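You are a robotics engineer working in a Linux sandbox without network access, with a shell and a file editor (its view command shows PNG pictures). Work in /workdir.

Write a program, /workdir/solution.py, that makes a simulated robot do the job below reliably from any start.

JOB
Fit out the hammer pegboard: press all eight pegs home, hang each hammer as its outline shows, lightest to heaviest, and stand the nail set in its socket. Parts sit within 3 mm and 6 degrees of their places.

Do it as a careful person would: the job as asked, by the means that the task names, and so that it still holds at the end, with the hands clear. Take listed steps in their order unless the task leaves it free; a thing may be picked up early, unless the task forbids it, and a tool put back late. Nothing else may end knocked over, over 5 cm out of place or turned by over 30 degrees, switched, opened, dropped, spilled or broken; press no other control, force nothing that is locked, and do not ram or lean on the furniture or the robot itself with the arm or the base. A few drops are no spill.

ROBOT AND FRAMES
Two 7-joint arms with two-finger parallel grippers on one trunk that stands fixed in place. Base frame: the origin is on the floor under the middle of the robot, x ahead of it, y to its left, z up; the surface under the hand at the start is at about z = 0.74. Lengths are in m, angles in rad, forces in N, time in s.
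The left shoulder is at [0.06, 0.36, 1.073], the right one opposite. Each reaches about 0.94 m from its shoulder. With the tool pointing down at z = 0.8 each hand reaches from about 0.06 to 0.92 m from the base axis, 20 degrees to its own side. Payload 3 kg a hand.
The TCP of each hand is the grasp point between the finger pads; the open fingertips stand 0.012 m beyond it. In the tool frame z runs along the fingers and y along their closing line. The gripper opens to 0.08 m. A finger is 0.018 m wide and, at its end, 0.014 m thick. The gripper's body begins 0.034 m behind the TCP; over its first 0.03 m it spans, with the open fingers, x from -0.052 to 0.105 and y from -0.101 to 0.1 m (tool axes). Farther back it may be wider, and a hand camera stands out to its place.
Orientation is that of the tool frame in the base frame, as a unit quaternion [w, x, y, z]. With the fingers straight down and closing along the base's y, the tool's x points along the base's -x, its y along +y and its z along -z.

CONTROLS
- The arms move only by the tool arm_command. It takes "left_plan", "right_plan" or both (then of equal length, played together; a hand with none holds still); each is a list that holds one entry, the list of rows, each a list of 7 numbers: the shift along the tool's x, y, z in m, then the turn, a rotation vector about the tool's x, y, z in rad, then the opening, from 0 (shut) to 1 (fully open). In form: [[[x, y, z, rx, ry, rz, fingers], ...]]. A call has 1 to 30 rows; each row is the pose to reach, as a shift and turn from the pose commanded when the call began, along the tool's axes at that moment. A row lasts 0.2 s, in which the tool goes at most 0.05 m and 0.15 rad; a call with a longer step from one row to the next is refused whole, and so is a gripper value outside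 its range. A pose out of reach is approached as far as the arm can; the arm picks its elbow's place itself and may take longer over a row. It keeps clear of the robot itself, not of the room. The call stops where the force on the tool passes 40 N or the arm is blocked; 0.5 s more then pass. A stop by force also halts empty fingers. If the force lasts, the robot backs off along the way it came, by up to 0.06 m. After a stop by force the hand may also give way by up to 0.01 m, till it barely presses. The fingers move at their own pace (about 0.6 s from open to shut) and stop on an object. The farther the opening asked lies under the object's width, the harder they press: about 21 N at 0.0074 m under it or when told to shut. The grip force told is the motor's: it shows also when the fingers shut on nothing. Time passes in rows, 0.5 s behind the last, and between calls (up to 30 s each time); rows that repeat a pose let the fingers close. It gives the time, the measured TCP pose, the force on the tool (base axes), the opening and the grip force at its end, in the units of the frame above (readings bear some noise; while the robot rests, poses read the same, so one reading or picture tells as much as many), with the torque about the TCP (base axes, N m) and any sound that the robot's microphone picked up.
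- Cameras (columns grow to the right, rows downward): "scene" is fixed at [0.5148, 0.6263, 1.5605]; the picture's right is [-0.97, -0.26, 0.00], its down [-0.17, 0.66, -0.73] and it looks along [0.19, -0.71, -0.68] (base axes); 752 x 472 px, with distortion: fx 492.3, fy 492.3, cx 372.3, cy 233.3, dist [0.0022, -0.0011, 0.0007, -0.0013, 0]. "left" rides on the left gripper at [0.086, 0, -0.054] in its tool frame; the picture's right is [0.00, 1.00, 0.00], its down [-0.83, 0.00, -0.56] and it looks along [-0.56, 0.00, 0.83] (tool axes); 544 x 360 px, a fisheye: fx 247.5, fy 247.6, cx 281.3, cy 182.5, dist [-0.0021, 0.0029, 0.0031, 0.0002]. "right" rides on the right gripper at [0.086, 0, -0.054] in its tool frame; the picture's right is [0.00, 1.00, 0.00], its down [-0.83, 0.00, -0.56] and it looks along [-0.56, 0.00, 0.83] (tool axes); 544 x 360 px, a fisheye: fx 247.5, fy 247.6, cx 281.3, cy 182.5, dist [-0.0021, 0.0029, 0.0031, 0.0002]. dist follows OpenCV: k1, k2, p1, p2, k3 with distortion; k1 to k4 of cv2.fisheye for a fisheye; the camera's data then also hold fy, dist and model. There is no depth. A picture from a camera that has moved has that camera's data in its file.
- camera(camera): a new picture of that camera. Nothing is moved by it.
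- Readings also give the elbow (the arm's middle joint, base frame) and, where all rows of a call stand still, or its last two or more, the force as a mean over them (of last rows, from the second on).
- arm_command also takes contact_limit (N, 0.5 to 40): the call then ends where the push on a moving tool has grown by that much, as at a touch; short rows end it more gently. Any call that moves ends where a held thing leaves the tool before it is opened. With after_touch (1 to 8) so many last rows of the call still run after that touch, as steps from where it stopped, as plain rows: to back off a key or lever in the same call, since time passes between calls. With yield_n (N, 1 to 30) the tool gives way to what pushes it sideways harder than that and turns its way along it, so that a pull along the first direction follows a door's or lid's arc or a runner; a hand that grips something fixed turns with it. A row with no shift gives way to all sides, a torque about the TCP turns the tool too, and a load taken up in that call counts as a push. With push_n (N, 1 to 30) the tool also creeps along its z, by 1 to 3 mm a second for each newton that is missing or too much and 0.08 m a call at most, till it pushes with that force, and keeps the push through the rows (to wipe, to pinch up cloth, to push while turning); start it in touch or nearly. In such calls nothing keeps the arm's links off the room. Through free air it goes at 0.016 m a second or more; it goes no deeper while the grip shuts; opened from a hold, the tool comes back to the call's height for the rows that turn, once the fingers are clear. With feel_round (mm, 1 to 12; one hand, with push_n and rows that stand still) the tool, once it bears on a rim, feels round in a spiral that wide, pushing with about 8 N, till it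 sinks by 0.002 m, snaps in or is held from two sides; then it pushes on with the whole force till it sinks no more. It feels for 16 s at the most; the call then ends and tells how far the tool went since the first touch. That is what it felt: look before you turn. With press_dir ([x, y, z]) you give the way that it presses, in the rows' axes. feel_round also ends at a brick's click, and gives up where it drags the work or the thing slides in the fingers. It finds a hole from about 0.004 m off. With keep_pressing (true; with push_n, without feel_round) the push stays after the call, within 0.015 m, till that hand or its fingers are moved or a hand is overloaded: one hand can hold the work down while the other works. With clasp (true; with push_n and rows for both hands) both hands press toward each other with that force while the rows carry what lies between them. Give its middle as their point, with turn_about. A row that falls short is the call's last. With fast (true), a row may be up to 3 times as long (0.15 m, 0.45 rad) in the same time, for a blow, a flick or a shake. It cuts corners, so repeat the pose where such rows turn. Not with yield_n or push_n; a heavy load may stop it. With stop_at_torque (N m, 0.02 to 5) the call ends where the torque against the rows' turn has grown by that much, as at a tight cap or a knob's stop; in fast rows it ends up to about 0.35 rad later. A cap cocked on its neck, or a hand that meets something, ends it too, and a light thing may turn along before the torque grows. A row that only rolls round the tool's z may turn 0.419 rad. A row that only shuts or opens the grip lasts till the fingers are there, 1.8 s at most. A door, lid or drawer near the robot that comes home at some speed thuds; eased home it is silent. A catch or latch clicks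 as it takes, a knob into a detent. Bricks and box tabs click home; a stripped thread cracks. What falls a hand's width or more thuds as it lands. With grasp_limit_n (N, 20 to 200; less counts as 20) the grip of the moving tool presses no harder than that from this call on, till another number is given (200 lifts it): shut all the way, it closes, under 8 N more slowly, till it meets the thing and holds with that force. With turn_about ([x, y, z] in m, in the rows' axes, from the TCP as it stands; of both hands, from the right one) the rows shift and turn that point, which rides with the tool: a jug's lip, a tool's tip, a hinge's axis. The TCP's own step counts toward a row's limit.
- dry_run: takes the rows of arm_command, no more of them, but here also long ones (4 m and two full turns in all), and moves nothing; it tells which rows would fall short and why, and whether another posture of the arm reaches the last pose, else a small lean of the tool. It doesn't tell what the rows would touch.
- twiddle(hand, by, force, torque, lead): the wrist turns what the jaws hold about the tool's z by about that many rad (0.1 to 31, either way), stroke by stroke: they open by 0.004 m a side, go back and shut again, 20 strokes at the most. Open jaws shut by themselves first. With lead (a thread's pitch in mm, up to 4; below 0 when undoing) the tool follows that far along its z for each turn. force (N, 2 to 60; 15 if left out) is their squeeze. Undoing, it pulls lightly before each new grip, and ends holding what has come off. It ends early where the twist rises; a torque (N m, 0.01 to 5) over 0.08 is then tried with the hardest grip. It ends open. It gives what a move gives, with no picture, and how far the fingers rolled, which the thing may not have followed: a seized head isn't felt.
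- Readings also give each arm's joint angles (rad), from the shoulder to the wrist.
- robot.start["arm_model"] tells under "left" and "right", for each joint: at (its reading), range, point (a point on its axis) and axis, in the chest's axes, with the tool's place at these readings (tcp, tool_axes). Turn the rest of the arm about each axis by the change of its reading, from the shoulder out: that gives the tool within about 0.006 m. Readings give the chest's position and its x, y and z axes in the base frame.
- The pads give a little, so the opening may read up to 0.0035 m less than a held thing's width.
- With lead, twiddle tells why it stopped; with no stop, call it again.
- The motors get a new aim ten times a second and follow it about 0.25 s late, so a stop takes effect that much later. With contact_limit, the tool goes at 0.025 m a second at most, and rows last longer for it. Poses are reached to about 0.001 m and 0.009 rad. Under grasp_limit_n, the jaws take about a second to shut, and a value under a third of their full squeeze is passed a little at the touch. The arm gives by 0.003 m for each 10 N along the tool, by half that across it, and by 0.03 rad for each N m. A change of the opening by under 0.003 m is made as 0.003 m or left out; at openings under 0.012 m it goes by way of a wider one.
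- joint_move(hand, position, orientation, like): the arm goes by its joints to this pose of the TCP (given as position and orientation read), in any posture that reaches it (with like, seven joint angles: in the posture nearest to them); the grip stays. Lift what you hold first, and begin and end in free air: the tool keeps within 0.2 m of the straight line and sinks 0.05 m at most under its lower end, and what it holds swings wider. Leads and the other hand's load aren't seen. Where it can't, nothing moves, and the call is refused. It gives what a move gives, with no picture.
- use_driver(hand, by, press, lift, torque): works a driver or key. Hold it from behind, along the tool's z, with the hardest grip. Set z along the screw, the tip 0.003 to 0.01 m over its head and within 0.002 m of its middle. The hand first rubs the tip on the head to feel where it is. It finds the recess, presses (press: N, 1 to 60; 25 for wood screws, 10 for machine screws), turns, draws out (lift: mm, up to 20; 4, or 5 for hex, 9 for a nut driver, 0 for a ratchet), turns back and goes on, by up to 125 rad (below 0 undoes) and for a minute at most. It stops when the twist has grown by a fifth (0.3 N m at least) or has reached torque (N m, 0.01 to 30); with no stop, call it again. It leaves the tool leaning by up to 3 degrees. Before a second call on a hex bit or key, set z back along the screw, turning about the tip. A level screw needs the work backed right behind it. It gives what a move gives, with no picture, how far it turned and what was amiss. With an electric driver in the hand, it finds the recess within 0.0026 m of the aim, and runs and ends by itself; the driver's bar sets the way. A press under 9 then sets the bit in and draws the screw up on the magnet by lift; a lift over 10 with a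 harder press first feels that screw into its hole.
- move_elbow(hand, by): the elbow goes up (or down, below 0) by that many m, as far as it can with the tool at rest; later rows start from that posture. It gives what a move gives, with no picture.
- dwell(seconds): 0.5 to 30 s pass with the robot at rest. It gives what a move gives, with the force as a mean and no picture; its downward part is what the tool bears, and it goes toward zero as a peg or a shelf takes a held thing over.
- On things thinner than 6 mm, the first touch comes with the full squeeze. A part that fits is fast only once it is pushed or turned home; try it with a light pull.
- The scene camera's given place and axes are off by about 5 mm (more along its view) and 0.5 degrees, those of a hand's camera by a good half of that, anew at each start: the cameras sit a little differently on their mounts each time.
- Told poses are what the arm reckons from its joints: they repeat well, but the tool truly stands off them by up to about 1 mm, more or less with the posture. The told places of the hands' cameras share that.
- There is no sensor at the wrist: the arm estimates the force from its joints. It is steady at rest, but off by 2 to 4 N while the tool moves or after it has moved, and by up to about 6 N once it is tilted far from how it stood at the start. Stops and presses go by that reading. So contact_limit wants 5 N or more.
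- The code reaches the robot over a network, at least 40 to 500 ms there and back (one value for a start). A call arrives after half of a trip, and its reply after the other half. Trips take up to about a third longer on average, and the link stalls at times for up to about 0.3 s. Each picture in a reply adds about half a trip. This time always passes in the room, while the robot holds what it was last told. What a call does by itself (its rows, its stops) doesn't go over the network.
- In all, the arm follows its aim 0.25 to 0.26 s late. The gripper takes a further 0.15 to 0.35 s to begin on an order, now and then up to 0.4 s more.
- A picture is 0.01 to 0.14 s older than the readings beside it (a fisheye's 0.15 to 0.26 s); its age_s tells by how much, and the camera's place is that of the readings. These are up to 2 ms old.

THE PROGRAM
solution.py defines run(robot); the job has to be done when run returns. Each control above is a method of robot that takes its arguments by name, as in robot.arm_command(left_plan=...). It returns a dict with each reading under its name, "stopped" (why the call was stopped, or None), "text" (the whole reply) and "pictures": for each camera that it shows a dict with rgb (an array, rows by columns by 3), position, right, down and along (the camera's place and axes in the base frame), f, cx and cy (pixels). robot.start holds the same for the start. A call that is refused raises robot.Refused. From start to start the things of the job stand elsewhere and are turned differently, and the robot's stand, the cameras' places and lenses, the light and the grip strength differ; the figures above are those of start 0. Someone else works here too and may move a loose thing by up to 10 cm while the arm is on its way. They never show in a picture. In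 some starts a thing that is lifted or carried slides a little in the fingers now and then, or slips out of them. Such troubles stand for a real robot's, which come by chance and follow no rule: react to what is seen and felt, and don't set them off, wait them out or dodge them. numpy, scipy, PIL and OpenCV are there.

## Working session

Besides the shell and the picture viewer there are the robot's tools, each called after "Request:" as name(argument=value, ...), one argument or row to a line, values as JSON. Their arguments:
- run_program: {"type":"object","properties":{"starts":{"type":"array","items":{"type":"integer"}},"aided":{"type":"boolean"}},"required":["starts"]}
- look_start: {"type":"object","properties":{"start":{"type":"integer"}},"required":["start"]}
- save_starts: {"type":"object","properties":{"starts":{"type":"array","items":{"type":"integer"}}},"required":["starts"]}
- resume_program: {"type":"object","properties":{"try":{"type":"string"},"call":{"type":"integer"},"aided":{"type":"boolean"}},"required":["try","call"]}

Start 0 reads:
t: 0.0
left_position: [0.5112, 0.1376, 1.2311]
left_orientation: [0.001, 0.0, 1.0, 0.0]
left_wrist_force: [0.0, 0.0, 0.0]
left_torque: [0.0, 0.0, 0.0]
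left_opening: 0.08
left_gripper_force: 0.1
left_joint angles: [0.353, -0.183, 0.094, 1.864, 0.017, 1.457, 0.445]
left_elbow: [0.0791, 0.3451, 1.3991]
right_position: [0.5267, -0.2274, 1.1665]
right_orientation: [0.0, -0.001, 1.0, -0.002]
right_wrist_force: [0.0, 0.0, 0.0]
right_torque: [0.0, 0.0, 0.0]
right_opening: 0.08
right_gripper_force: 0.0
right_joint angles: [0.127, -0.241, 0.136, 2.087, 0.03, 1.293, 0.251]
right_elbow: [0.0621, -0.3481, 1.3991]
chest position: [0.0001, -0.0, 1.073]
chest axes: [[1.0, 0.0, 0.0], [0.0, 1.0, 0.0], [0.0, 0.0, 1.0]]
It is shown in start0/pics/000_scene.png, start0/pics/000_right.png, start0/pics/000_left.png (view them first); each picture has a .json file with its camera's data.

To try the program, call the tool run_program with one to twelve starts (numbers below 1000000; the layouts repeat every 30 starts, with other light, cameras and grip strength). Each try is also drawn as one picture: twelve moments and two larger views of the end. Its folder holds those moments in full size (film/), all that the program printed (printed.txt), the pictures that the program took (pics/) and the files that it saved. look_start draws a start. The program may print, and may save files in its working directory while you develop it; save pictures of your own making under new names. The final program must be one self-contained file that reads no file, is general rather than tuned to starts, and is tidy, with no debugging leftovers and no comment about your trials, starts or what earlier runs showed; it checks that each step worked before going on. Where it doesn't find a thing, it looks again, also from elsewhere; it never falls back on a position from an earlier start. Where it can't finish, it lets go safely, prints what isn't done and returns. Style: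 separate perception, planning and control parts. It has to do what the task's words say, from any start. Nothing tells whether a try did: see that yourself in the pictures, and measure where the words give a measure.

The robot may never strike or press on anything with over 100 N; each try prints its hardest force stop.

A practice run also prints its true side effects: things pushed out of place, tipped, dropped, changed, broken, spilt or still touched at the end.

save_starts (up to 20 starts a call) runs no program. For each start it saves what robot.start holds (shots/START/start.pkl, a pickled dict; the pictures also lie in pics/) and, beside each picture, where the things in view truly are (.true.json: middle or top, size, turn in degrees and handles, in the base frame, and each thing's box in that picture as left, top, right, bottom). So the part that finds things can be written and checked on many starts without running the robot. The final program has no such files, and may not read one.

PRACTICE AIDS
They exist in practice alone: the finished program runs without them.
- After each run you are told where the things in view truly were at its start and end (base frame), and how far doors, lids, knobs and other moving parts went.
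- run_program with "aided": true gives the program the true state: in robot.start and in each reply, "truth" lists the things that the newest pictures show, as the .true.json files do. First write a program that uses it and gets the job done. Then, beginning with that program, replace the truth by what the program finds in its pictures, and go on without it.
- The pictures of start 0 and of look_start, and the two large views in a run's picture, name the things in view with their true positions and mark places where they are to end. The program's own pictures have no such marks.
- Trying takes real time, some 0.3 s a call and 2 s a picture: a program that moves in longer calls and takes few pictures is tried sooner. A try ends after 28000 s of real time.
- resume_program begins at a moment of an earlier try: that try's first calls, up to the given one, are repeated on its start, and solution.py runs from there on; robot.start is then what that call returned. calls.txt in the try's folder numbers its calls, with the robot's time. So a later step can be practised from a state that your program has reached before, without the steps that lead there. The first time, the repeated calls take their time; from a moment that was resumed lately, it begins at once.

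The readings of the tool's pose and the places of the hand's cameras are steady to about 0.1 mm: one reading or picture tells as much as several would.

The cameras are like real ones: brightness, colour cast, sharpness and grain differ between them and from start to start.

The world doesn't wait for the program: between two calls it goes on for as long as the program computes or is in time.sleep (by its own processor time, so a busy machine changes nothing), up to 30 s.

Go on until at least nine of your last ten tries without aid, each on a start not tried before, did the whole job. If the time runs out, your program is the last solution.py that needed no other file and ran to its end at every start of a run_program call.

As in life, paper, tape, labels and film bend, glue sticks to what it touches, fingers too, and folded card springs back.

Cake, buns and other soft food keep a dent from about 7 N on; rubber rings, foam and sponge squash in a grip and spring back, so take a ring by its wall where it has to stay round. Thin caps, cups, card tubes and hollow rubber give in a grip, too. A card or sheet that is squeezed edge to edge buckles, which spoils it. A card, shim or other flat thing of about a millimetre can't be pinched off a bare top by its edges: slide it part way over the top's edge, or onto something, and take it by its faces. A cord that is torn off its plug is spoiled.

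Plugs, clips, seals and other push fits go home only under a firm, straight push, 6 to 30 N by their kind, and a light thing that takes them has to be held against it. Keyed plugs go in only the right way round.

```bash
cd /workdir; ls -laR . | head -50; cat start0/pics/*.json; nproc; free -g; python3 -c "import cv2, scipy, numpy; print(cv2.__version__, scipy.__version__, numpy.__version__)"
```

```text
.:
total 16
drwxr-xr-x  4 agent agent 4096 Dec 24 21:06 .
drwxr-xr-x 22 root  root  4096 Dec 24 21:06 ..
drwxr-xr-x  2 agent agent 4096 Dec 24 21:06 pics
drwxr-xr-x  3 agent agent 4096 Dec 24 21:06 start0

./pics:
total 8
drwxr-xr-x 2 agent agent 4096 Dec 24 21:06 .
drwxr-xr-x 4 agent agent 4096 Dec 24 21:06 ..

./start0:
total 12
drwxr-xr-x 3 agent agent 4096 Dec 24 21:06 .
drwxr-xr-x 4 agent agent 4096 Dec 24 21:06 ..
drwxr-xr-x 2 agent agent 4096 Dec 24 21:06 pics

./start0/pics:
total 1072
drwxr-xr-x 2 agent agent   4096 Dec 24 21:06 .
drwxr-xr-x 3 agent agent   4096 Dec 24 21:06 ..
-rw-r--r-- 1 agent agent    268 Jan  1  1970 000_left.json
-rw-r--r-- 1 agent agent 302038 Jan  1  1970 000_left.png
-rw-r--r-- 1 agent agent    271 Jan  1  1970 000_right.json
-rw-r--r-- 1 agent agent 307968 Jan  1  1970 000_right.png
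-rw-r--r-- 1 agent agent    277 Jan  1  1970 000_scene.json
-rw-r--r-- 1 agent agent 460314 Jan  1  1970 000_scene.png
{"position": [0.425, 0.1382, 1.2857], "right": [-0.0001, 1.0, 0.0002], "down": [0.8261, -0.0, 0.5635], "along": [0.5635, 0.0002, -0.8261], "f": 247.5, "cx": 281.3, "cy": 182.5, "fy": 247.6, "dist": [-0.0021, 0.0029, 0.0031, 0.0002], "model": "fisheye", "age_s": 0.235}{"position": [0.4394, -0.2276, 1.22], "right": [-0.0019, 1.0, -0.0038], "down": [0.8266, 0.0037, 0.5627], "along": [0.5628, -0.002, -0.8266], "f": 247.5, "cx": 281.3, "cy": 182.5, "fy": 247.6, "dist": [-0.0021, 0.0029, 0.0031, 0.0002], "model": "fisheye", "age_s": 0.231}{"position": [0.5148, 0.6263, 1.5605], "right": [-0.9665, -0.2567, 0.0], "down": [-0.1748, 0.6581, -0.7324], "along": [0.188, -0.7078, -0.6809], "f": 492.3, "cx": 372.3, "cy": 233.3, "fy": 492.3, "dist": [0.0022, -0.0011, 0.0007, -0.0013, 0], "model": "radial", "age_s": 0.099}2
               total        used        free      shared  buff/cache   available
Mem:               3           0           3           0           0           3
Swap:              0           0           0
4.12.0 1.16.1 2.3.5
```

View /workdir/start0/pics/000_scene.png

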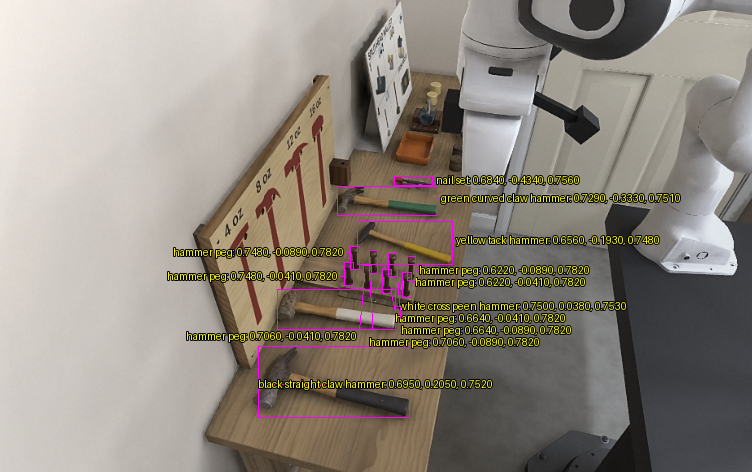

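View /workdir/start0/pics/000_right.png

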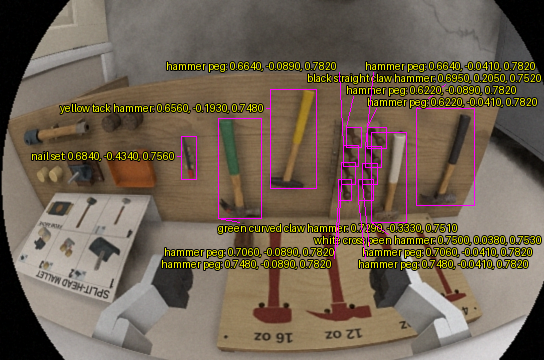

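View /workdir/start0/pics/000_left.png

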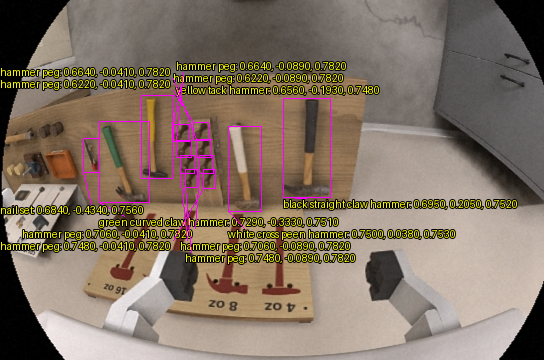

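Request:
save_starts(
  starts=[0,1,2,3,4,5,6,7,8,9,10,11,12,13,14,15,16,17,18,19],
)

```text
shots/0: start.pkl, pics/000_scene.true.json, pics/000_right.true.json, pics/000_left.true.json
shots/1: start.pkl, pics/000_scene.true.json, pics/000_right.true.json, pics/000_left.true.json
shots/2: start.pkl, pics/000_scene.true.json, pics/000_right.true.json, pics/000_left.true.json
shots/3: start.pkl, pics/000_scene.true.json, pics/000_right.true.json, pics/000_left.true.json
shots/4: start.pkl, pics/000_scene.true.json, pics/000_right.true.json, pics/000_left.true.json
shots/5: start.pkl, pics/000_scene.true.json, pics/000_right.true.json, pics/000_left.true.json
shots/6: start.pkl, pics/000_scene.true.json, pics/000_right.true.json, pics/000_left.true.json
shots/7: start.pkl, pics/000_scene.true.json, pics/000_right.true.json, pics/000_left.true.json
shots/8: start.pkl, pics/000_scene.true.json, pics/000_right.true.json, pics/000_left.true.json
shots/9: start.pkl, pics/000_scene.true.json, pics/000_right.true.json, pics/000_left.true.json
shots/10: start.pkl, pics/000_scene.true.json, pics/000_right.true.json, pics/000_left.true.json
shots/11: start.pkl, pics/000_scene.true.json, pics/000_right.true.json, pics/000_left.true.json
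shots/12: start.pkl, pics/000_scene.true.json, pics/000_right.true.json, pics/000_left.true.json
shots/13: start.pkl, pics/000_scene.true.json, pics/000_right.true.json, pics/000_left.true.json
shots/14: start.pkl, pics/000_scene.true.json, pics/000_right.true.json, pics/000_left.true.json
shots/15: start.pkl, pics/000_scene.true.json, pics/000_right.true.json, pics/000_left.true.json
shots/16: start.pkl, pics/000_scene.true.json, pics/000_right.true.json, pics/000_left.true.json
shots/17: start.pkl, pics/000_scene.true.json, pics/000_right.true.json, pics/000_left.true.json
shots/18: start.pkl, pics/000_scene.true.json, pics/000_right.true.json, pics/000_left.true.json
shots/19: start.pkl, pics/000_scene.true.json, pics/000_right.true.json, pics/000_left.true.json
```

Request:
look_start(
  start=1,
)

```text
t: 0.0
left_position: [0.5232, 0.1887, 1.1472]
left_orientation: [0.0, 0.0, 1.0, 0.0]
left_wrist_force: [0.0, 0.0, 0.0]
left_torque: [0.0, 0.0, 0.0]
left_opening: 0.08
left_gripper_force: 0.0
left_joint angles: [0.229, -0.209, 0.115, 2.105, 0.026, 1.244, 0.333]
left_elbow: [0.0721, 0.3469, 1.3991]
right_position: [0.4928, -0.2931, 1.2205]
right_orientation: [0.001, 0.0, 1.0, 0.0]
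right_wrist_force: [0.0, 0.0, 0.0]
right_torque: [0.0, 0.0, 0.0]
right_opening: 0.08
right_gripper_force: 0.2
right_joint angles: [0.056, -0.386, 0.079, 2.087, 0.03, 1.436, 0.126]
right_elbow: [0.0171, -0.356, 1.3969]
chest position: [-0.0001, -0.0002, 1.073]
chest axes: [[1.0, 0.0, 0.0], [0.0, 1.0, 0.0], [0.0, 0.0, 1.0]]
pictures: runs/002_start1/pics/000_scene.png, runs/002_start1/pics/000_right.png, runs/002_start1/pics/000_left.png
```

```bash
cd /workdir; ls shots/0 shots/0/pics runs/*; python3 -c "
import json,pickle
d=json.load(open('shots/0/pics/000_scene.true.json'))
print(json.dumps(d)[:6000])
s=pickle.load(open('shots/0/start.pkl','rb'))
for k,v in s.items():
    if k=='pictures':
        for c,p in v.items():
            print(c,{a:(b if a!='rgb' else b.shape) for a,b in p.items()})
    else: print(k,v)
"
```

```text
runs/002_start1:
pics

shots/0:
pics
start.pkl

shots/0/pics:
000_left.json
000_left.png
000_left.true.json
000_right.json
000_right.png
000_right.true.json
000_scene.json
000_scene.png
000_scene.true.json
{"time_s": 0.0, "things": [{"name": "yellow tack hammer", "centre": [0.656, -0.193, 0.748], "size": [0.078, 0.018, 0.225], "yaw": -102.0, "tilt": 90, "foot_top_z": [0.739, 0.758], "box": [357, 221, 452, 264]}, {"name": "green curved claw hammer", "centre": [0.729, -0.333, 0.751], "size": [0.096, 0.023, 0.25], "yaw": -87.0, "tilt": 90, "foot_top_z": [0.739, 0.764], "box": [337, 186, 437, 215]}, {"name": "black straight claw hammer", "centre": [0.695, 0.205, 0.752], "size": [0.124, 0.026, 0.258], "yaw": -90.0, "tilt": 90, "foot_top_z": [0.737, 0.766], "box": [258, 346, 409, 417]}, {"name": "white cross peen hammer", "centre": [0.75, 0.038, 0.753], "size": [0.07, 0.032, 0.24], "yaw": -85.0, "tilt": 89, "foot_top_z": [0.733, 0.774], "box": [277,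 289, 395, 329]}, {"name": "nail set", "centre": [0.684, -0.434, 0.756], "size": [0.011, 0.011, 0.104], "yaw": -90.0, "tilt": 90, "foot_top_z": [0.75, 0.762], "box": [394, 176, 432, 185]}, {"name": "hammer peg", "centre": [0.622, -0.041, 0.782], "size": [0.018, 0.018, 0.072], "yaw": -90.0, "tilt": 0, "foot_top_z": [0.746, 0.818], "box": [402, 272, 411, 297]}, {"name": "hammer peg", "centre": [0.622, -0.089, 0.782], "size": [0.018, 0.018, 0.072], "yaw": -90.0, "tilt": 0, "foot_top_z": [0.746, 0.818], "box": [407, 256, 415, 280]}, {"name": "hammer peg", "centre": [0.664, -0.041, 0.782], "size": [0.018, 0.018, 0.072], "yaw": -90.0, "tilt": 0, "foot_top_z": [0.746, 0.818], "box": [382, 269, 391, 293]}, {"name": "hammer peg", "centre": [0.664, -0.089, 0.782], "size": [0.018, 0.018, 0.072], "yaw": -90.0, "tilt": 0, "foot_top_z": [0.746, 0.818], "box": [388, 253, 397, 276]}, {"name": "hammer peg", "centre": [0.706, -0.041, 0.782], "size": [0.018, 0.018, 0.072], "yaw": -90.0, "tilt": 0, "foot_top_z": [0.746, 0.818], "box": [363, 265, 371, 289]}, {"name": "hammer peg", "centre": [0.706, -0.089, 0.782], "size": [0.018, 0.018, 0.072], "yaw": -90.0, "tilt": 0, "foot_top_z": [0.746, 0.818], "box": [369, 250, 377, 273]}, {"name": "hammer peg", "centre": [0.748, -0.041, 0.782], "size": [0.018, 0.018, 0.072], "yaw": -90.0, "tilt": 0, "foot_top_z": [0.746, 0.818], "box": [344, 262, 353, 285]}, {"name": "hammer peg", "centre": [0.748, -0.089, 0.782], "size": [0.018, 0.018, 0.072], "yaw": -90.0, "tilt": 0, "foot_top_z": [0.746, 0.818], "box": [350, 246, 359, 269]}]}
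stopped None
text t: 0.0
left_position: [0.5112, 0.1376, 1.2311]
left_orientation: [0.001, 0.0, 1.0, 0.0]
left_wrist_force: [0.0, 0.0, 0.0]
left_torque: [0.0, 0.0, 0.0]
left_opening: 0.08
left_gripper_force: 0.1
left_joint angles: [0.353, -0.183, 0.094, 1.864, 0.017, 1.457, 0.445]
left_elbow: [0.0791, 0.3451, 1.3991]
right_position: [0.5267, -0.2274, 1.1665]
right_orientation: [0.0, -0.001, 1.0, -0.002]
right_wrist_force: [0.0, 0.0, 0.0]
right_torque: [0.0, 0.0, 0.0]
right_opening: 0.08
right_gripper_force: 0.0
right_joint angles: [0.127, -0.241, 0.136, 2.087, 0.03, 1.293, 0.251]
right_elbow: [0.0621, -0.3481, 1.3991]
chest position: [0.0001, -0.0, 1.073]
chest axes: [[1.0, 0.0, 0.0], [0.0, 1.0, 0.0], [0.0, 0.0, 1.0]]
t 0.0
left_position [0.5112, 0.1376, 1.2311]
left_orientation [0.001, 0.0, 1.0, 0.0]
left_wrist_force [0.0, 0.0, 0.0]
left_torque [0.0, 0.0, 0.0]
left_opening 0.08
left_gripper_force 0.1
left_joint angles [0.353, -0.183, 0.094, 1.864, 0.017, 1.457, 0.445]
left_elbow [0.0791, 0.3451, 1.3991]
right_position [0.5267, -0.2274, 1.1665]
right_orientation [0.0, -0.001, 1.0, -0.002]
right_wrist_force [0.0, 0.0, 0.0]
right_torque [0.0, 0.0, 0.0]
right_opening 0.08
right_gripper_force 0.0
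right_joint angles [0.127, -0.241, 0.136, 2.087, 0.03, 1.293, 0.251]
right_elbow [0.0621, -0.3481, 1.3991]
chest position [0.0001, -0.0, 1.073]
chest axes [[1.0, 0.0, 0.0], [0.0, 1.0, 0.0], [0.0, 0.0, 1.0]]
scene {'position': array([0.5148, 0.6263, 1.5605]), 'right': array([-0.9665, -0.2567,  0.    ]), 'down': array([-0.1748,  0.6581, -0.7324]), 'along': array([ 0.188 , -0.7078, -0.6809]), 'f': 492.3, 'cx': 372.3, 'cy': 233.3, 'fy': 492.3, 'dist': array([ 0.0022, -0.0011,  0.0007, -0.0013,  0.    ]), 'model': 'radial', 'age_s': 0.099, 'rgb': (472, 752, 3)}
right {'position': array([ 0.4394, -0.2276,  1.22  ]), 'right': array([-0.0019,  1.    , -0.0038]), 'down': array([0.8266, 0.0037, 0.5627]), 'along': array([ 0.5628, -0.002 , -0.8266]), 'f': 247.5, 'cx': 281.3, 'cy': 182.5, 'fy': 247.6, 'dist': array([-0.0021,  0.0029,  0.0031,  0.0002]), 'model': 'fisheye', 'age_s': 0.231, 'rgb': (360, 544, 3)}
left {'position': array([0.425 , 0.1382, 1.2857]), 'right': array([-1.e-04,  1.e+00,  2.e-04]), 'down': array([ 0.8261, -0.    ,  0.5635]), 'along': array([ 5.635e-01,  2.000e-04, -8.261e-01]), 'f': 247.5, 'cx': 281.3, 'cy': 182.5, 'fy': 247.6, 'dist': array([-0.0021,  0.0029,  0.0031,  0.0002]), 'model': 'fisheye', 'age_s': 0.235, 'rgb': (360, 544, 3)}
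arm_model {'left': {'at': [0.35273, -0.18256, 0.09495, 1.86384, 0.01693, 1.45805, 0.44436], 'range': [[-2.86234, 2.86234], [-1.72788, 1.72788], [-2.86234, 2.86234], [0.10472, 3.03687], [-2.86234, 2.86234], [-0.57596, 3.12414], [-3.64774, 2.07694]], 'point': [[0.06, 0.36, 0.0], [0.06, 0.36, 0.0], [0.0062, 0.3798, 0.3108], [0.0793, 0.3446, 0.3257], [0.4315, 0.1753, 0.365], [0.4315, 0.1753, 0.365], [0.5111, 0.1375, 0.2581]], 'axis': [[0.0, 0.0, -1.0], [0.3455, 0.9384, 0.0], [0.1704, -0.0627, -0.9834], [0.4315, 0.902, 0.0172], [-0.8974, 0.4271, 0.111], [0.4298, 0.9029, 0.0003], [-0.0014, 0.0003, 1.0]], 'slides': [False, False, False, False, False, False, False], 'tcp': [0.5112, 0.1374, 0.1581], 'tool_axes': [[-1.0, -0.0001, -0.0014], [-0.0001, 1.0, -0.0003], [0.0014, -0.0003, -1.0]]}, 'right': {'at': [0.12811, -0.24138, 0.13596, 2.08811, 0.02932, 1.29311, 0.25045], 'range': [[-2.86234, 2.86234], [-1.72788, 1.72788], [-2.86234, 2.86234], [0.10472, 3.03687], [-2.86234, 2.86234], [-0.57596, 3.12414], [-3.64774, 2.07694]], 'point': [[0.06, -0.36, 0.0], [0.06, -0.36, 0.0], [-0.0149, -0.3697, 0.3068], [0.0624, -0.3484, 0.3264], [0.4413, -0.2484, 0.3003], [0.4413, -0.2484, 0.3003], [0.5266, -0.2269, 0.1933]], 'axis': [[0.0, 0.0, 1.0], [-0.1278, 0.9918, 0.0], [-0.237, -0.0305, 0.971], [-0.2572, 0.9658, -0.0324], [0.9315, 0.2389, -0.2744], [-0.2496, 0.9684, -0.0042], [0.0008, -0.0042, -1.0]], 'slides': [False, False, False, False, False, False, False], 'tcp': [0.5267, -0.2273, 0.0933], 'tool_axes': [[-1.0, -0.0017, -0.0008], [-0.0017, 1.0, -0.0042], [0.0008, -0.0042, -1.0]]}}
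```

View /workdir/runs/002_start1/pics/000_scene.png

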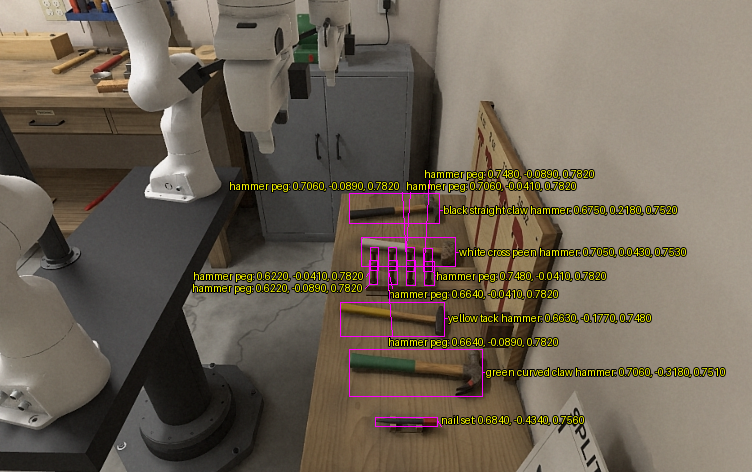

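```bash
cd /workdir; python3 -c "
import json,pickle
for s in range(20):
    seen={}
    for c in ['scene','left','right']:
        d=json.load(open(f'shots/{s}/pics/000_{c}.true.json'))
        for t in d['things']:
            seen[(t['name'],tuple(t['centre']))]=t
    st=pickle.load(open(f'shots/{s}/start.pkl','rb'))
    print('start',s,'scene',st['pictures']['scene']['position'],st['pictures']['scene']['f'],st['left_position'],st['right_position'],st['chest position'])
    pegs=[k[1] for k in seen if k[0]=='hammer peg']
    print('   pegs',len(pegs),min(pegs),max(pegs))
    for k,t in sorted(seen.items()):
        if k[0]!='hammer peg': print('   ',t['name'],t['centre'],t['size'],t['yaw'],t['tilt'],t['foot_top_z'],{a:b for a,b in t.items() if a not in ('name','centre','size','yaw','tilt','foot_top_z','box')})
"
```

```text
start 0 scene [0.5148 0.6263 1.5605] 492.3 [0.5112, 0.1376, 1.2311] [0.5267, -0.2274, 1.1665] [0.0001, -0.0, 1.073]
   pegs 8 (0.622, -0.089, 0.782) (0.748, -0.041, 0.782)
    black straight claw hammer [0.695, 0.205, 0.752] [0.124, 0.026, 0.258] -90.0 90 [0.737, 0.766] {}
    green curved claw hammer [0.729, -0.333, 0.751] [0.096, 0.023, 0.25] -87.0 90 [0.739, 0.764] {}
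    nail set [0.684, -0.434, 0.756] [0.011, 0.011, 0.104] -90.0 90 [0.75, 0.762] {}
    white cross peen hammer [0.75, 0.038, 0.753] [0.07, 0.032, 0.24] -85.0 89 [0.733, 0.774] {}
    yellow tack hammer [0.656, -0.193, 0.748] [0.078, 0.018, 0.225] -102.0 90 [0.739, 0.758] {}
start 1 scene [ 0.6426 -0.8682  1.4646] 456.8 [0.5232, 0.1887, 1.1472] [0.4928, -0.2931, 1.2205] [-0.0001, -0.0002, 1.073]
   pegs 8 (0.622, -0.089, 0.782) (0.748, -0.041, 0.782)
    black straight claw hammer [0.675, 0.218, 0.752] [0.124, 0.026, 0.258] -79.0 90 [0.737, 0.766] {}
    green curved claw hammer [0.706, -0.318, 0.751] [0.096, 0.023, 0.25] -96.0 90 [0.739, 0.764] {}
    nail set [0.684, -0.434, 0.756] [0.011, 0.011, 0.104] -90.0 90 [0.75, 0.762] {}
    white cross peen hammer [0.705, 0.043, 0.753] [0.07, 0.032, 0.24] -102.0 89 [0.733, 0.774] {}
    yellow tack hammer [0.663, -0.177, 0.748] [0.078, 0.018, 0.225] -100.0 90 [0.739, 0.758] {}
start 2 scene [ 0.1707 -0.5498  1.6033] 636.4 [0.604, 0.2177, 1.1752] [0.6115, -0.2525, 1.2106] [-0.0001, -0.0002, 1.073]
   pegs 8 (0.622, -0.039, 0.782) (0.748, 0.009, 0.782)
    black straight claw hammer [0.682, 0.272, 0.752] [0.124, 0.026, 0.258] -79.0 90 [0.737, 0.766] {}
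    green curved claw hammer [0.727, -0.294, 0.751] [0.096, 0.023, 0.25] -87.0 90 [0.739, 0.764] {}
    nail set [0.684, -0.384, 0.756] [0.011, 0.011, 0.104] -90.0 90 [0.75, 0.762] {}
    white cross peen hammer [0.704, 0.111, 0.753] [0.07, 0.032, 0.24] -86.0 89 [0.733, 0.774] {}
    yellow tack hammer [0.679, -0.157, 0.748] [0.078, 0.018, 0.225] -93.0 90 [0.739, 0.758] {}
start 3 scene [ 0.5382 -0.7814  1.513 ] 458.5 [0.5806, 0.2347, 1.2196] [0.4862, -0.2541, 1.1618] [0.0, 0.0001, 1.0731]
   pegs 8 (0.622, -0.039, 0.782) (0.748, 0.009, 0.782)
    black straight claw hammer [0.674, 0.234, 0.752] [0.124, 0.026, 0.258] -94.0 90 [0.737, 0.766] {}
    green curved claw hammer [0.704, -0.27, 0.751] [0.096, 0.023, 0.25] -94.0 90 [0.739, 0.764] {}
    nail set [0.684, -0.384, 0.756] [0.011, 0.011, 0.104] -90.0 90 [0.75, 0.762] {}
    white cross peen hammer [0.655, 0.098, 0.753] [0.07, 0.032, 0.24] -88.0 89 [0.733, 0.774] {}
    yellow tack hammer [0.665, -0.128, 0.748] [0.078, 0.018, 0.225] -97.0 90 [0.739, 0.758] {}
start 4 scene [ 0.6145 -0.5788  1.6938] 497.8 [0.642, 0.2605, 1.2045] [0.4986, -0.1361, 1.24] [0.0, 0.0002, 1.0732]
   pegs 8 (0.622, 0.011, 0.782) (0.748, 0.059, 0.782)
    black straight claw hammer [0.679, 0.333, 0.752] [0.124, 0.026, 0.258] -91.0 90 [0.737, 0.766] {}
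    green curved claw hammer [0.703, -0.244, 0.751] [0.096, 0.023, 0.25] -86.0 90 [0.739, 0.764] {}
    nail set [0.684, -0.334, 0.756] [0.011, 0.011, 0.104] -90.0 90 [0.75, 0.762] {}
    white cross peen hammer [0.744, 0.167, 0.753] [0.07, 0.032, 0.24] -100.0 89 [0.733, 0.774] {}
    yellow tack hammer [0.662, -0.077, 0.748] [0.078, 0.018, 0.225] -100.0 90 [0.739, 0.758] {}
start 5 scene [0.6058 0.7343 1.5396] 470.4 [0.5732, 0.1791, 1.1899] [0.5704, -0.2348, 1.1536] [0.0002, -0.0, 1.073]
   pegs 8 (0.622, -0.039, 0.782) (0.748, 0.009, 0.782)
    black straight claw hammer [0.668, 0.284, 0.752] [0.124, 0.026, 0.258] -84.0 90 [0.737, 0.766] {}
    green curved claw hammer [0.717, -0.276, 0.751] [0.096, 0.023, 0.25] -94.0 90 [0.739, 0.764] {}
    nail set [0.684, -0.384, 0.756] [0.011, 0.011, 0.104] -90.0 90 [0.75, 0.762] {}
    white cross peen hammer [0.703, 0.137, 0.753] [0.07, 0.032, 0.24] -98.0 89 [0.733, 0.774] {}
    yellow tack hammer [0.704, -0.148, 0.748] [0.078, 0.018, 0.225] -97.0 90 [0.739, 0.758] {}
start 6 scene [ 0.4481 -0.7444  1.5506] 466.7 [0.4657, 0.231, 1.2145] [0.5533, -0.318, 1.2391] [0.0001, 0.0, 1.073]
   pegs 8 (0.622, -0.039, 0.782) (0.748, 0.009, 0.782)
    black straight claw hammer [0.691, 0.288, 0.752] [0.124, 0.026, 0.258] -84.0 90 [0.737, 0.766] {}
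    green curved claw hammer [0.679, -0.31, 0.751] [0.096, 0.023, 0.25] -88.0 90 [0.739, 0.764] {}
    nail set [0.684, -0.384, 0.756] [0.011, 0.011, 0.104] -90.0 90 [0.75, 0.762] {}
    white cross peen hammer [0.709, 0.111, 0.753] [0.07, 0.032, 0.24] -100.0 89 [0.733, 0.774] {}
    yellow tack hammer [0.701, -0.135, 0.748] [0.078, 0.018, 0.225] -96.0 90 [0.739, 0.758] {}
start 7 scene [ 0.7007 -0.7228  1.6176] 493.2 [0.5762, 0.2291, 1.2326] [0.6234, -0.2799, 1.2124] [0.0, 0.0, 1.0731]
   pegs 8 (0.622, -0.039, 0.782) (0.748, 0.009, 0.782)
    black straight claw hammer [0.71, 0.289, 0.752] [0.124, 0.026, 0.258] -83.0 90 [0.737, 0.766] {}
    green curved claw hammer [0.697, -0.284, 0.751] [0.096, 0.023, 0.25] -80.0 90 [0.739, 0.764] {}
    nail set [0.684, -0.384, 0.756] [0.011, 0.011, 0.104] -90.0 90 [0.75, 0.762] {}
    white cross peen hammer [0.693, 0.098, 0.753] [0.07, 0.032, 0.24] -101.0 89 [0.733, 0.774] {}
    yellow tack hammer [0.671, -0.143, 0.748] [0.078, 0.018, 0.225] -85.0 90 [0.739, 0.758] {}
start 8 scene [0.7046 0.7465 1.4945] 445.3 [0.5221, 0.2202, 1.1633] [0.502, -0.2044, 1.248] [-0.0, 0.0001, 1.0731]
   pegs 8 (0.622, -0.039, 0.782) (0.748, 0.009, 0.782)
    black straight claw hammer [0.714, 0.261, 0.752] [0.124, 0.026, 0.258] -90.0 90 [0.737, 0.766] {}
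    green curved claw hammer [0.717, -0.298, 0.751] [0.096, 0.023, 0.25] -97.0 90 [0.739, 0.764] {}
    nail set [0.684, -0.384, 0.756] [0.011, 0.011, 0.104] -90.0 90 [0.75, 0.762] {}
    white cross peen hammer [0.658, 0.111, 0.753] [0.07, 0.032, 0.24] -92.0 89 [0.733, 0.774] {}
    yellow tack hammer [0.664, -0.158, 0.748] [0.078, 0.018, 0.225] -80.0 90 [0.739, 0.758] {}
start 9 scene [ 0.1245 -0.6016  1.5022] 496.1 [0.6361, 0.2476, 1.2338] [0.4905, -0.2813, 1.2474] [0.0001, 0.0, 1.0729]
   pegs 8 (0.622, -0.039, 0.782) (0.748, 0.009, 0.782)
    black straight claw hammer [0.693, 0.226, 0.752] [0.124, 0.026, 0.258] -89.0 90 [0.737, 0.766] {}
    green curved claw hammer [0.688, -0.299, 0.751] [0.096, 0.023, 0.25] -92.0 90 [0.739, 0.764] {}
    nail set [0.684, -0.384, 0.756] [0.011, 0.011, 0.104] -90.0 90 [0.75, 0.762] {}
    white cross peen hammer [0.714, 0.094, 0.753] [0.07, 0.032, 0.24] -82.0 89 [0.733, 0.774] {}
    yellow tack hammer [0.71, -0.177, 0.748] [0.078, 0.018, 0.225] -85.0 90 [0.739, 0.758] {}
start 10 scene [ 0.7705 -0.798   2.0075] 636.4 [0.637, 0.2858, 1.2271] [0.5043, -0.2589, 1.1734] [-0.0001, -0.0001, 1.073]
   pegs 8 (0.622, -0.039, 0.782) (0.748, 0.009, 0.782)
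    black straight claw hammer [0.693, 0.279, 0.752] [0.124, 0.026, 0.258] -94.0 90 [0.737, 0.766] {}
    green curved claw hammer [0.705, -0.301, 0.751] [0.096, 0.023, 0.25] -86.0 90 [0.739, 0.764] {}
    nail set [0.684, -0.384, 0.756] [0.011, 0.011, 0.104] -90.0 90 [0.75, 0.762] {}
    white cross peen hammer [0.666, 0.112, 0.753] [0.07, 0.032, 0.24] -81.0 89 [0.733, 0.774] {}
    yellow tack hammer [0.724, -0.162, 0.748] [0.078, 0.018, 0.225] -92.0 90 [0.739, 0.758] {}
start 11 scene [ 0.5523 -0.8044  1.6199] 479.9 [0.5151, 0.1449, 1.1688] [0.5113, -0.3698, 1.2297] [-0.0, -0.0001, 1.0729]
   pegs 8 (0.622, -0.139, 0.782) (0.748, -0.091, 0.782)
    black straight claw hammer [0.688, 0.172, 0.752] [0.124, 0.026, 0.258] -84.0 90 [0.737, 0.766] {}
    green curved claw hammer [0.696, -0.397, 0.751] [0.096, 0.023, 0.25] -83.0 90 [0.739, 0.764] {}
    nail set [0.684, -0.484, 0.756] [0.011, 0.011, 0.104] -90.0 90 [0.75, 0.762] {}
    white cross peen hammer [0.749, 0.015, 0.753] [0.07, 0.032, 0.24] -81.0 89 [0.733, 0.774] {}
    yellow tack hammer [0.666, -0.24, 0.748] [0.078, 0.018, 0.225] -82.0 90 [0.739, 0.758] {}
start 12 scene [0.2251 0.6241 1.445 ] 491.9 [0.6106, 0.1568, 1.2107] [0.4916, -0.3184, 1.2223] [0.0002, 0.0, 1.073]
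   pegs 8 (0.622, -0.089, 0.782) (0.748, -0.041, 0.782)
    black straight claw hammer [0.672, 0.223, 0.752] [0.124, 0.026, 0.258] -83.0 90 [0.737, 0.766] {}
    green curved claw hammer [0.691, -0.331, 0.751] [0.096, 0.023, 0.25] -101.0 90 [0.739, 0.764] {}
    nail set [0.684, -0.434, 0.756] [0.011, 0.011, 0.104] -90.0 90 [0.75, 0.762] {}
    white cross peen hammer [0.698, 0.059, 0.753] [0.07, 0.032, 0.24] -101.0 89 [0.733, 0.774] {}
    yellow tack hammer [0.705, -0.185, 0.748] [0.078, 0.018, 0.225] -95.0 90 [0.739, 0.758] {}
start 13 scene [ 0.4186 -0.7408  1.5622] 474.7 [0.5279, 0.1957, 1.1748] [0.5507, -0.225, 1.1577] [0.0002, -0.0001, 1.0731]
   pegs 8 (0.622, -0.039, 0.782) (0.748, 0.009, 0.782)
    black straight claw hammer [0.718, 0.285, 0.752] [0.124, 0.026, 0.258] -87.0 90 [0.737, 0.766] {}
    green curved claw hammer [0.695, -0.276, 0.751] [0.096, 0.023, 0.25] -92.0 90 [0.739, 0.764] {}
    nail set [0.684, -0.384, 0.756] [0.011, 0.011, 0.104] -90.0 90 [0.75, 0.762] {}
    white cross peen hammer [0.684, 0.109, 0.753] [0.07, 0.032, 0.24] -73.0 89 [0.733, 0.774] {}
    yellow tack hammer [0.652, -0.156, 0.748] [0.078, 0.018, 0.225] -96.0 90 [0.739, 0.758] {}
start 14 scene [ 0.5804 -0.6683  1.6489] 485.3 [0.5863, 0.2368, 1.1823] [0.4954, -0.2006, 1.1639] [-0.0, 0.0, 1.0731]
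   pegs 8 (0.622, -0.039, 0.782) (0.748, 0.009, 0.782)
    black straight claw hammer [0.671, 0.246, 0.752] [0.124, 0.026, 0.258] -91.0 90 [0.737, 0.766] {}
    green curved claw hammer [0.696, -0.299, 0.751] [0.096, 0.023, 0.25] -84.0 90 [0.739, 0.764] {}
    nail set [0.684, -0.384, 0.756] [0.011, 0.011, 0.104] -90.0 90 [0.75, 0.762] {}
    white cross peen hammer [0.687, 0.097, 0.753] [0.07, 0.032, 0.24] -99.0 89 [0.733, 0.774] {}
    yellow tack hammer [0.74, -0.148, 0.748] [0.078, 0.018, 0.225] -90.0 90 [0.739, 0.758] {}
start 15 scene [0.5588 0.6372 1.4894] 468.1 [0.6644, 0.1301, 1.1849] [0.5229, -0.3487, 1.1783] [0.0, -0.0002, 1.073]
   pegs 8 (0.672, -0.139, 0.782) (0.798, -0.091, 0.782)
    black straight claw hammer [0.733, 0.171, 0.752] [0.124, 0.026, 0.258] -91.0 90 [0.737, 0.766] {}
    green curved claw hammer [0.734, -0.378, 0.751] [0.096, 0.023, 0.25] -83.0 90 [0.739, 0.764] {}
    nail set [0.734, -0.484, 0.756] [0.011, 0.011, 0.104] -90.0 90 [0.75, 0.762] {}
    white cross peen hammer [0.728, 0.008, 0.753] [0.07, 0.032, 0.24] -72.0 89 [0.733, 0.774] {}
    yellow tack hammer [0.722, -0.228, 0.748] [0.078, 0.018, 0.225] -95.0 90 [0.739, 0.758] {}
start 16 scene [ 0.551  -0.4464  1.7477] 482.1 [0.4839, 0.2413, 1.2289] [0.4814, -0.1946, 1.1665] [-0.0001, -0.0001, 1.073]
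   pegs 8 (0.672, 0.061, 0.782) (0.798, 0.109, 0.782)
    black straight claw hammer [0.744, 0.344, 0.752] [0.124, 0.026, 0.258] -90.0 90 [0.737, 0.766] {}
    green curved claw hammer [0.753, -0.182, 0.751] [0.096, 0.023, 0.25] -82.0 90 [0.739, 0.764] {}
    nail set [0.734, -0.284, 0.756] [0.011, 0.011, 0.104] -90.0 90 [0.75, 0.762] {}
    white cross peen hammer [0.731, 0.2, 0.753] [0.07, 0.032, 0.24] -85.0 89 [0.733, 0.774] {}
    yellow tack hammer [0.758, -0.036, 0.748] [0.078, 0.018, 0.225] -87.0 90 [0.739, 0.758] {}
start 17 scene [ 0.4365 -0.6467  1.6315] 431.1 [0.6409, 0.2593, 1.2431] [0.4591, -0.2454, 1.2311] [0.0002, 0.0001, 1.0732]
   pegs 8 (0.672, -0.039, 0.782) (0.798, 0.009, 0.782)
    black straight claw hammer [0.736, 0.26, 0.752] [0.124, 0.026, 0.258] -90.0 90 [0.737, 0.766] {}
    green curved claw hammer [0.745, -0.279, 0.751] [0.096, 0.023, 0.25] -100.0 90 [0.739, 0.764] {}
    nail set [0.734, -0.384, 0.756] [0.011, 0.011, 0.104] -90.0 90 [0.75, 0.762] {}
    white cross peen hammer [0.746, 0.123, 0.753] [0.07, 0.032, 0.24] -82.0 89 [0.733, 0.774] {}
    yellow tack hammer [0.717, -0.15, 0.748] [0.078, 0.018, 0.225] -90.0 90 [0.739, 0.758] {}
start 18 scene [ 0.6923 -0.4856  1.7322] 494.7 [0.5843, 0.3178, 1.1838] [0.4722, -0.1125, 1.198] [0.0002, 0.0001, 1.073]
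   pegs 8 (0.672, 0.061, 0.782) (0.798, 0.109, 0.782)
    black straight claw hammer [0.732, 0.399, 0.752] [0.124, 0.026, 0.258] -90.0 90 [0.737, 0.766] {}
    green curved claw hammer [0.76, -0.173, 0.751] [0.096, 0.023, 0.25] -91.0 90 [0.739, 0.764] {}
    nail set [0.734, -0.284, 0.756] [0.011, 0.011, 0.104] -90.0 90 [0.75, 0.762] {}
    white cross peen hammer [0.711, 0.197, 0.753] [0.07, 0.032, 0.24] -98.0 89 [0.733, 0.774] {}
    yellow tack hammer [0.716, -0.043, 0.748] [0.078, 0.018, 0.225] -90.0 90 [0.739, 0.758] {}
start 19 scene [0.5479 0.5679 1.6887] 524.5 [0.4767, 0.2387, 1.2426] [0.593, -0.3315, 1.203] [-0.0001, -0.0002, 1.0731]
   pegs 8 (0.622, -0.039, 0.782) (0.748, 0.009, 0.782)
    black straight claw hammer [0.68, 0.266, 0.752] [0.124, 0.026, 0.258] -89.0 90 [0.737, 0.766] {}
    green curved claw hammer [0.719, -0.273, 0.751] [0.096, 0.023, 0.25] -90.0 90 [0.739, 0.764] {}
    nail set [0.684, -0.384, 0.756] [0.011, 0.011, 0.104] -90.0 90 [0.75, 0.762] {}
    white cross peen hammer [0.69, 0.124, 0.753] [0.07, 0.032, 0.24] -97.0 89 [0.733, 0.774] {}
    yellow tack hammer [0.724, -0.146, 0.748] [0.078, 0.018, 0.225] -94.0 90 [0.739, 0.758] {}
```

```bash
cd /workdir; mkdir -p view; python3 -c "
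import cv2,numpy as np
ims=[cv2.imread(f'shots/{s}/pics/000_scene.png') for s in range(12)]
ims=[cv2.resize(i,(600,376)) for i in ims]
cv2.imwrite('view/a.png',np.vstack([np.hstack(ims[i*3:i*3+3]) for i in range(4)]))
i=cv2.imread('shots/0/pics/000_scene.png')[50:460,170:500]
cv2.imwrite('view/b.png',cv2.resize(i,None,fx=3,fy=3,interpolation=cv2.INTER_CUBIC))
i=cv2.imread('shots/0/pics/000_right.png')
cv2.imwrite('view/c.png',cv2.resize(cv2.rotate(i,cv2.ROTATE_180),None,fx=3,fy=3,interpolation=cv2.INTER_CUBIC))
"
```

```text
(no output)
```

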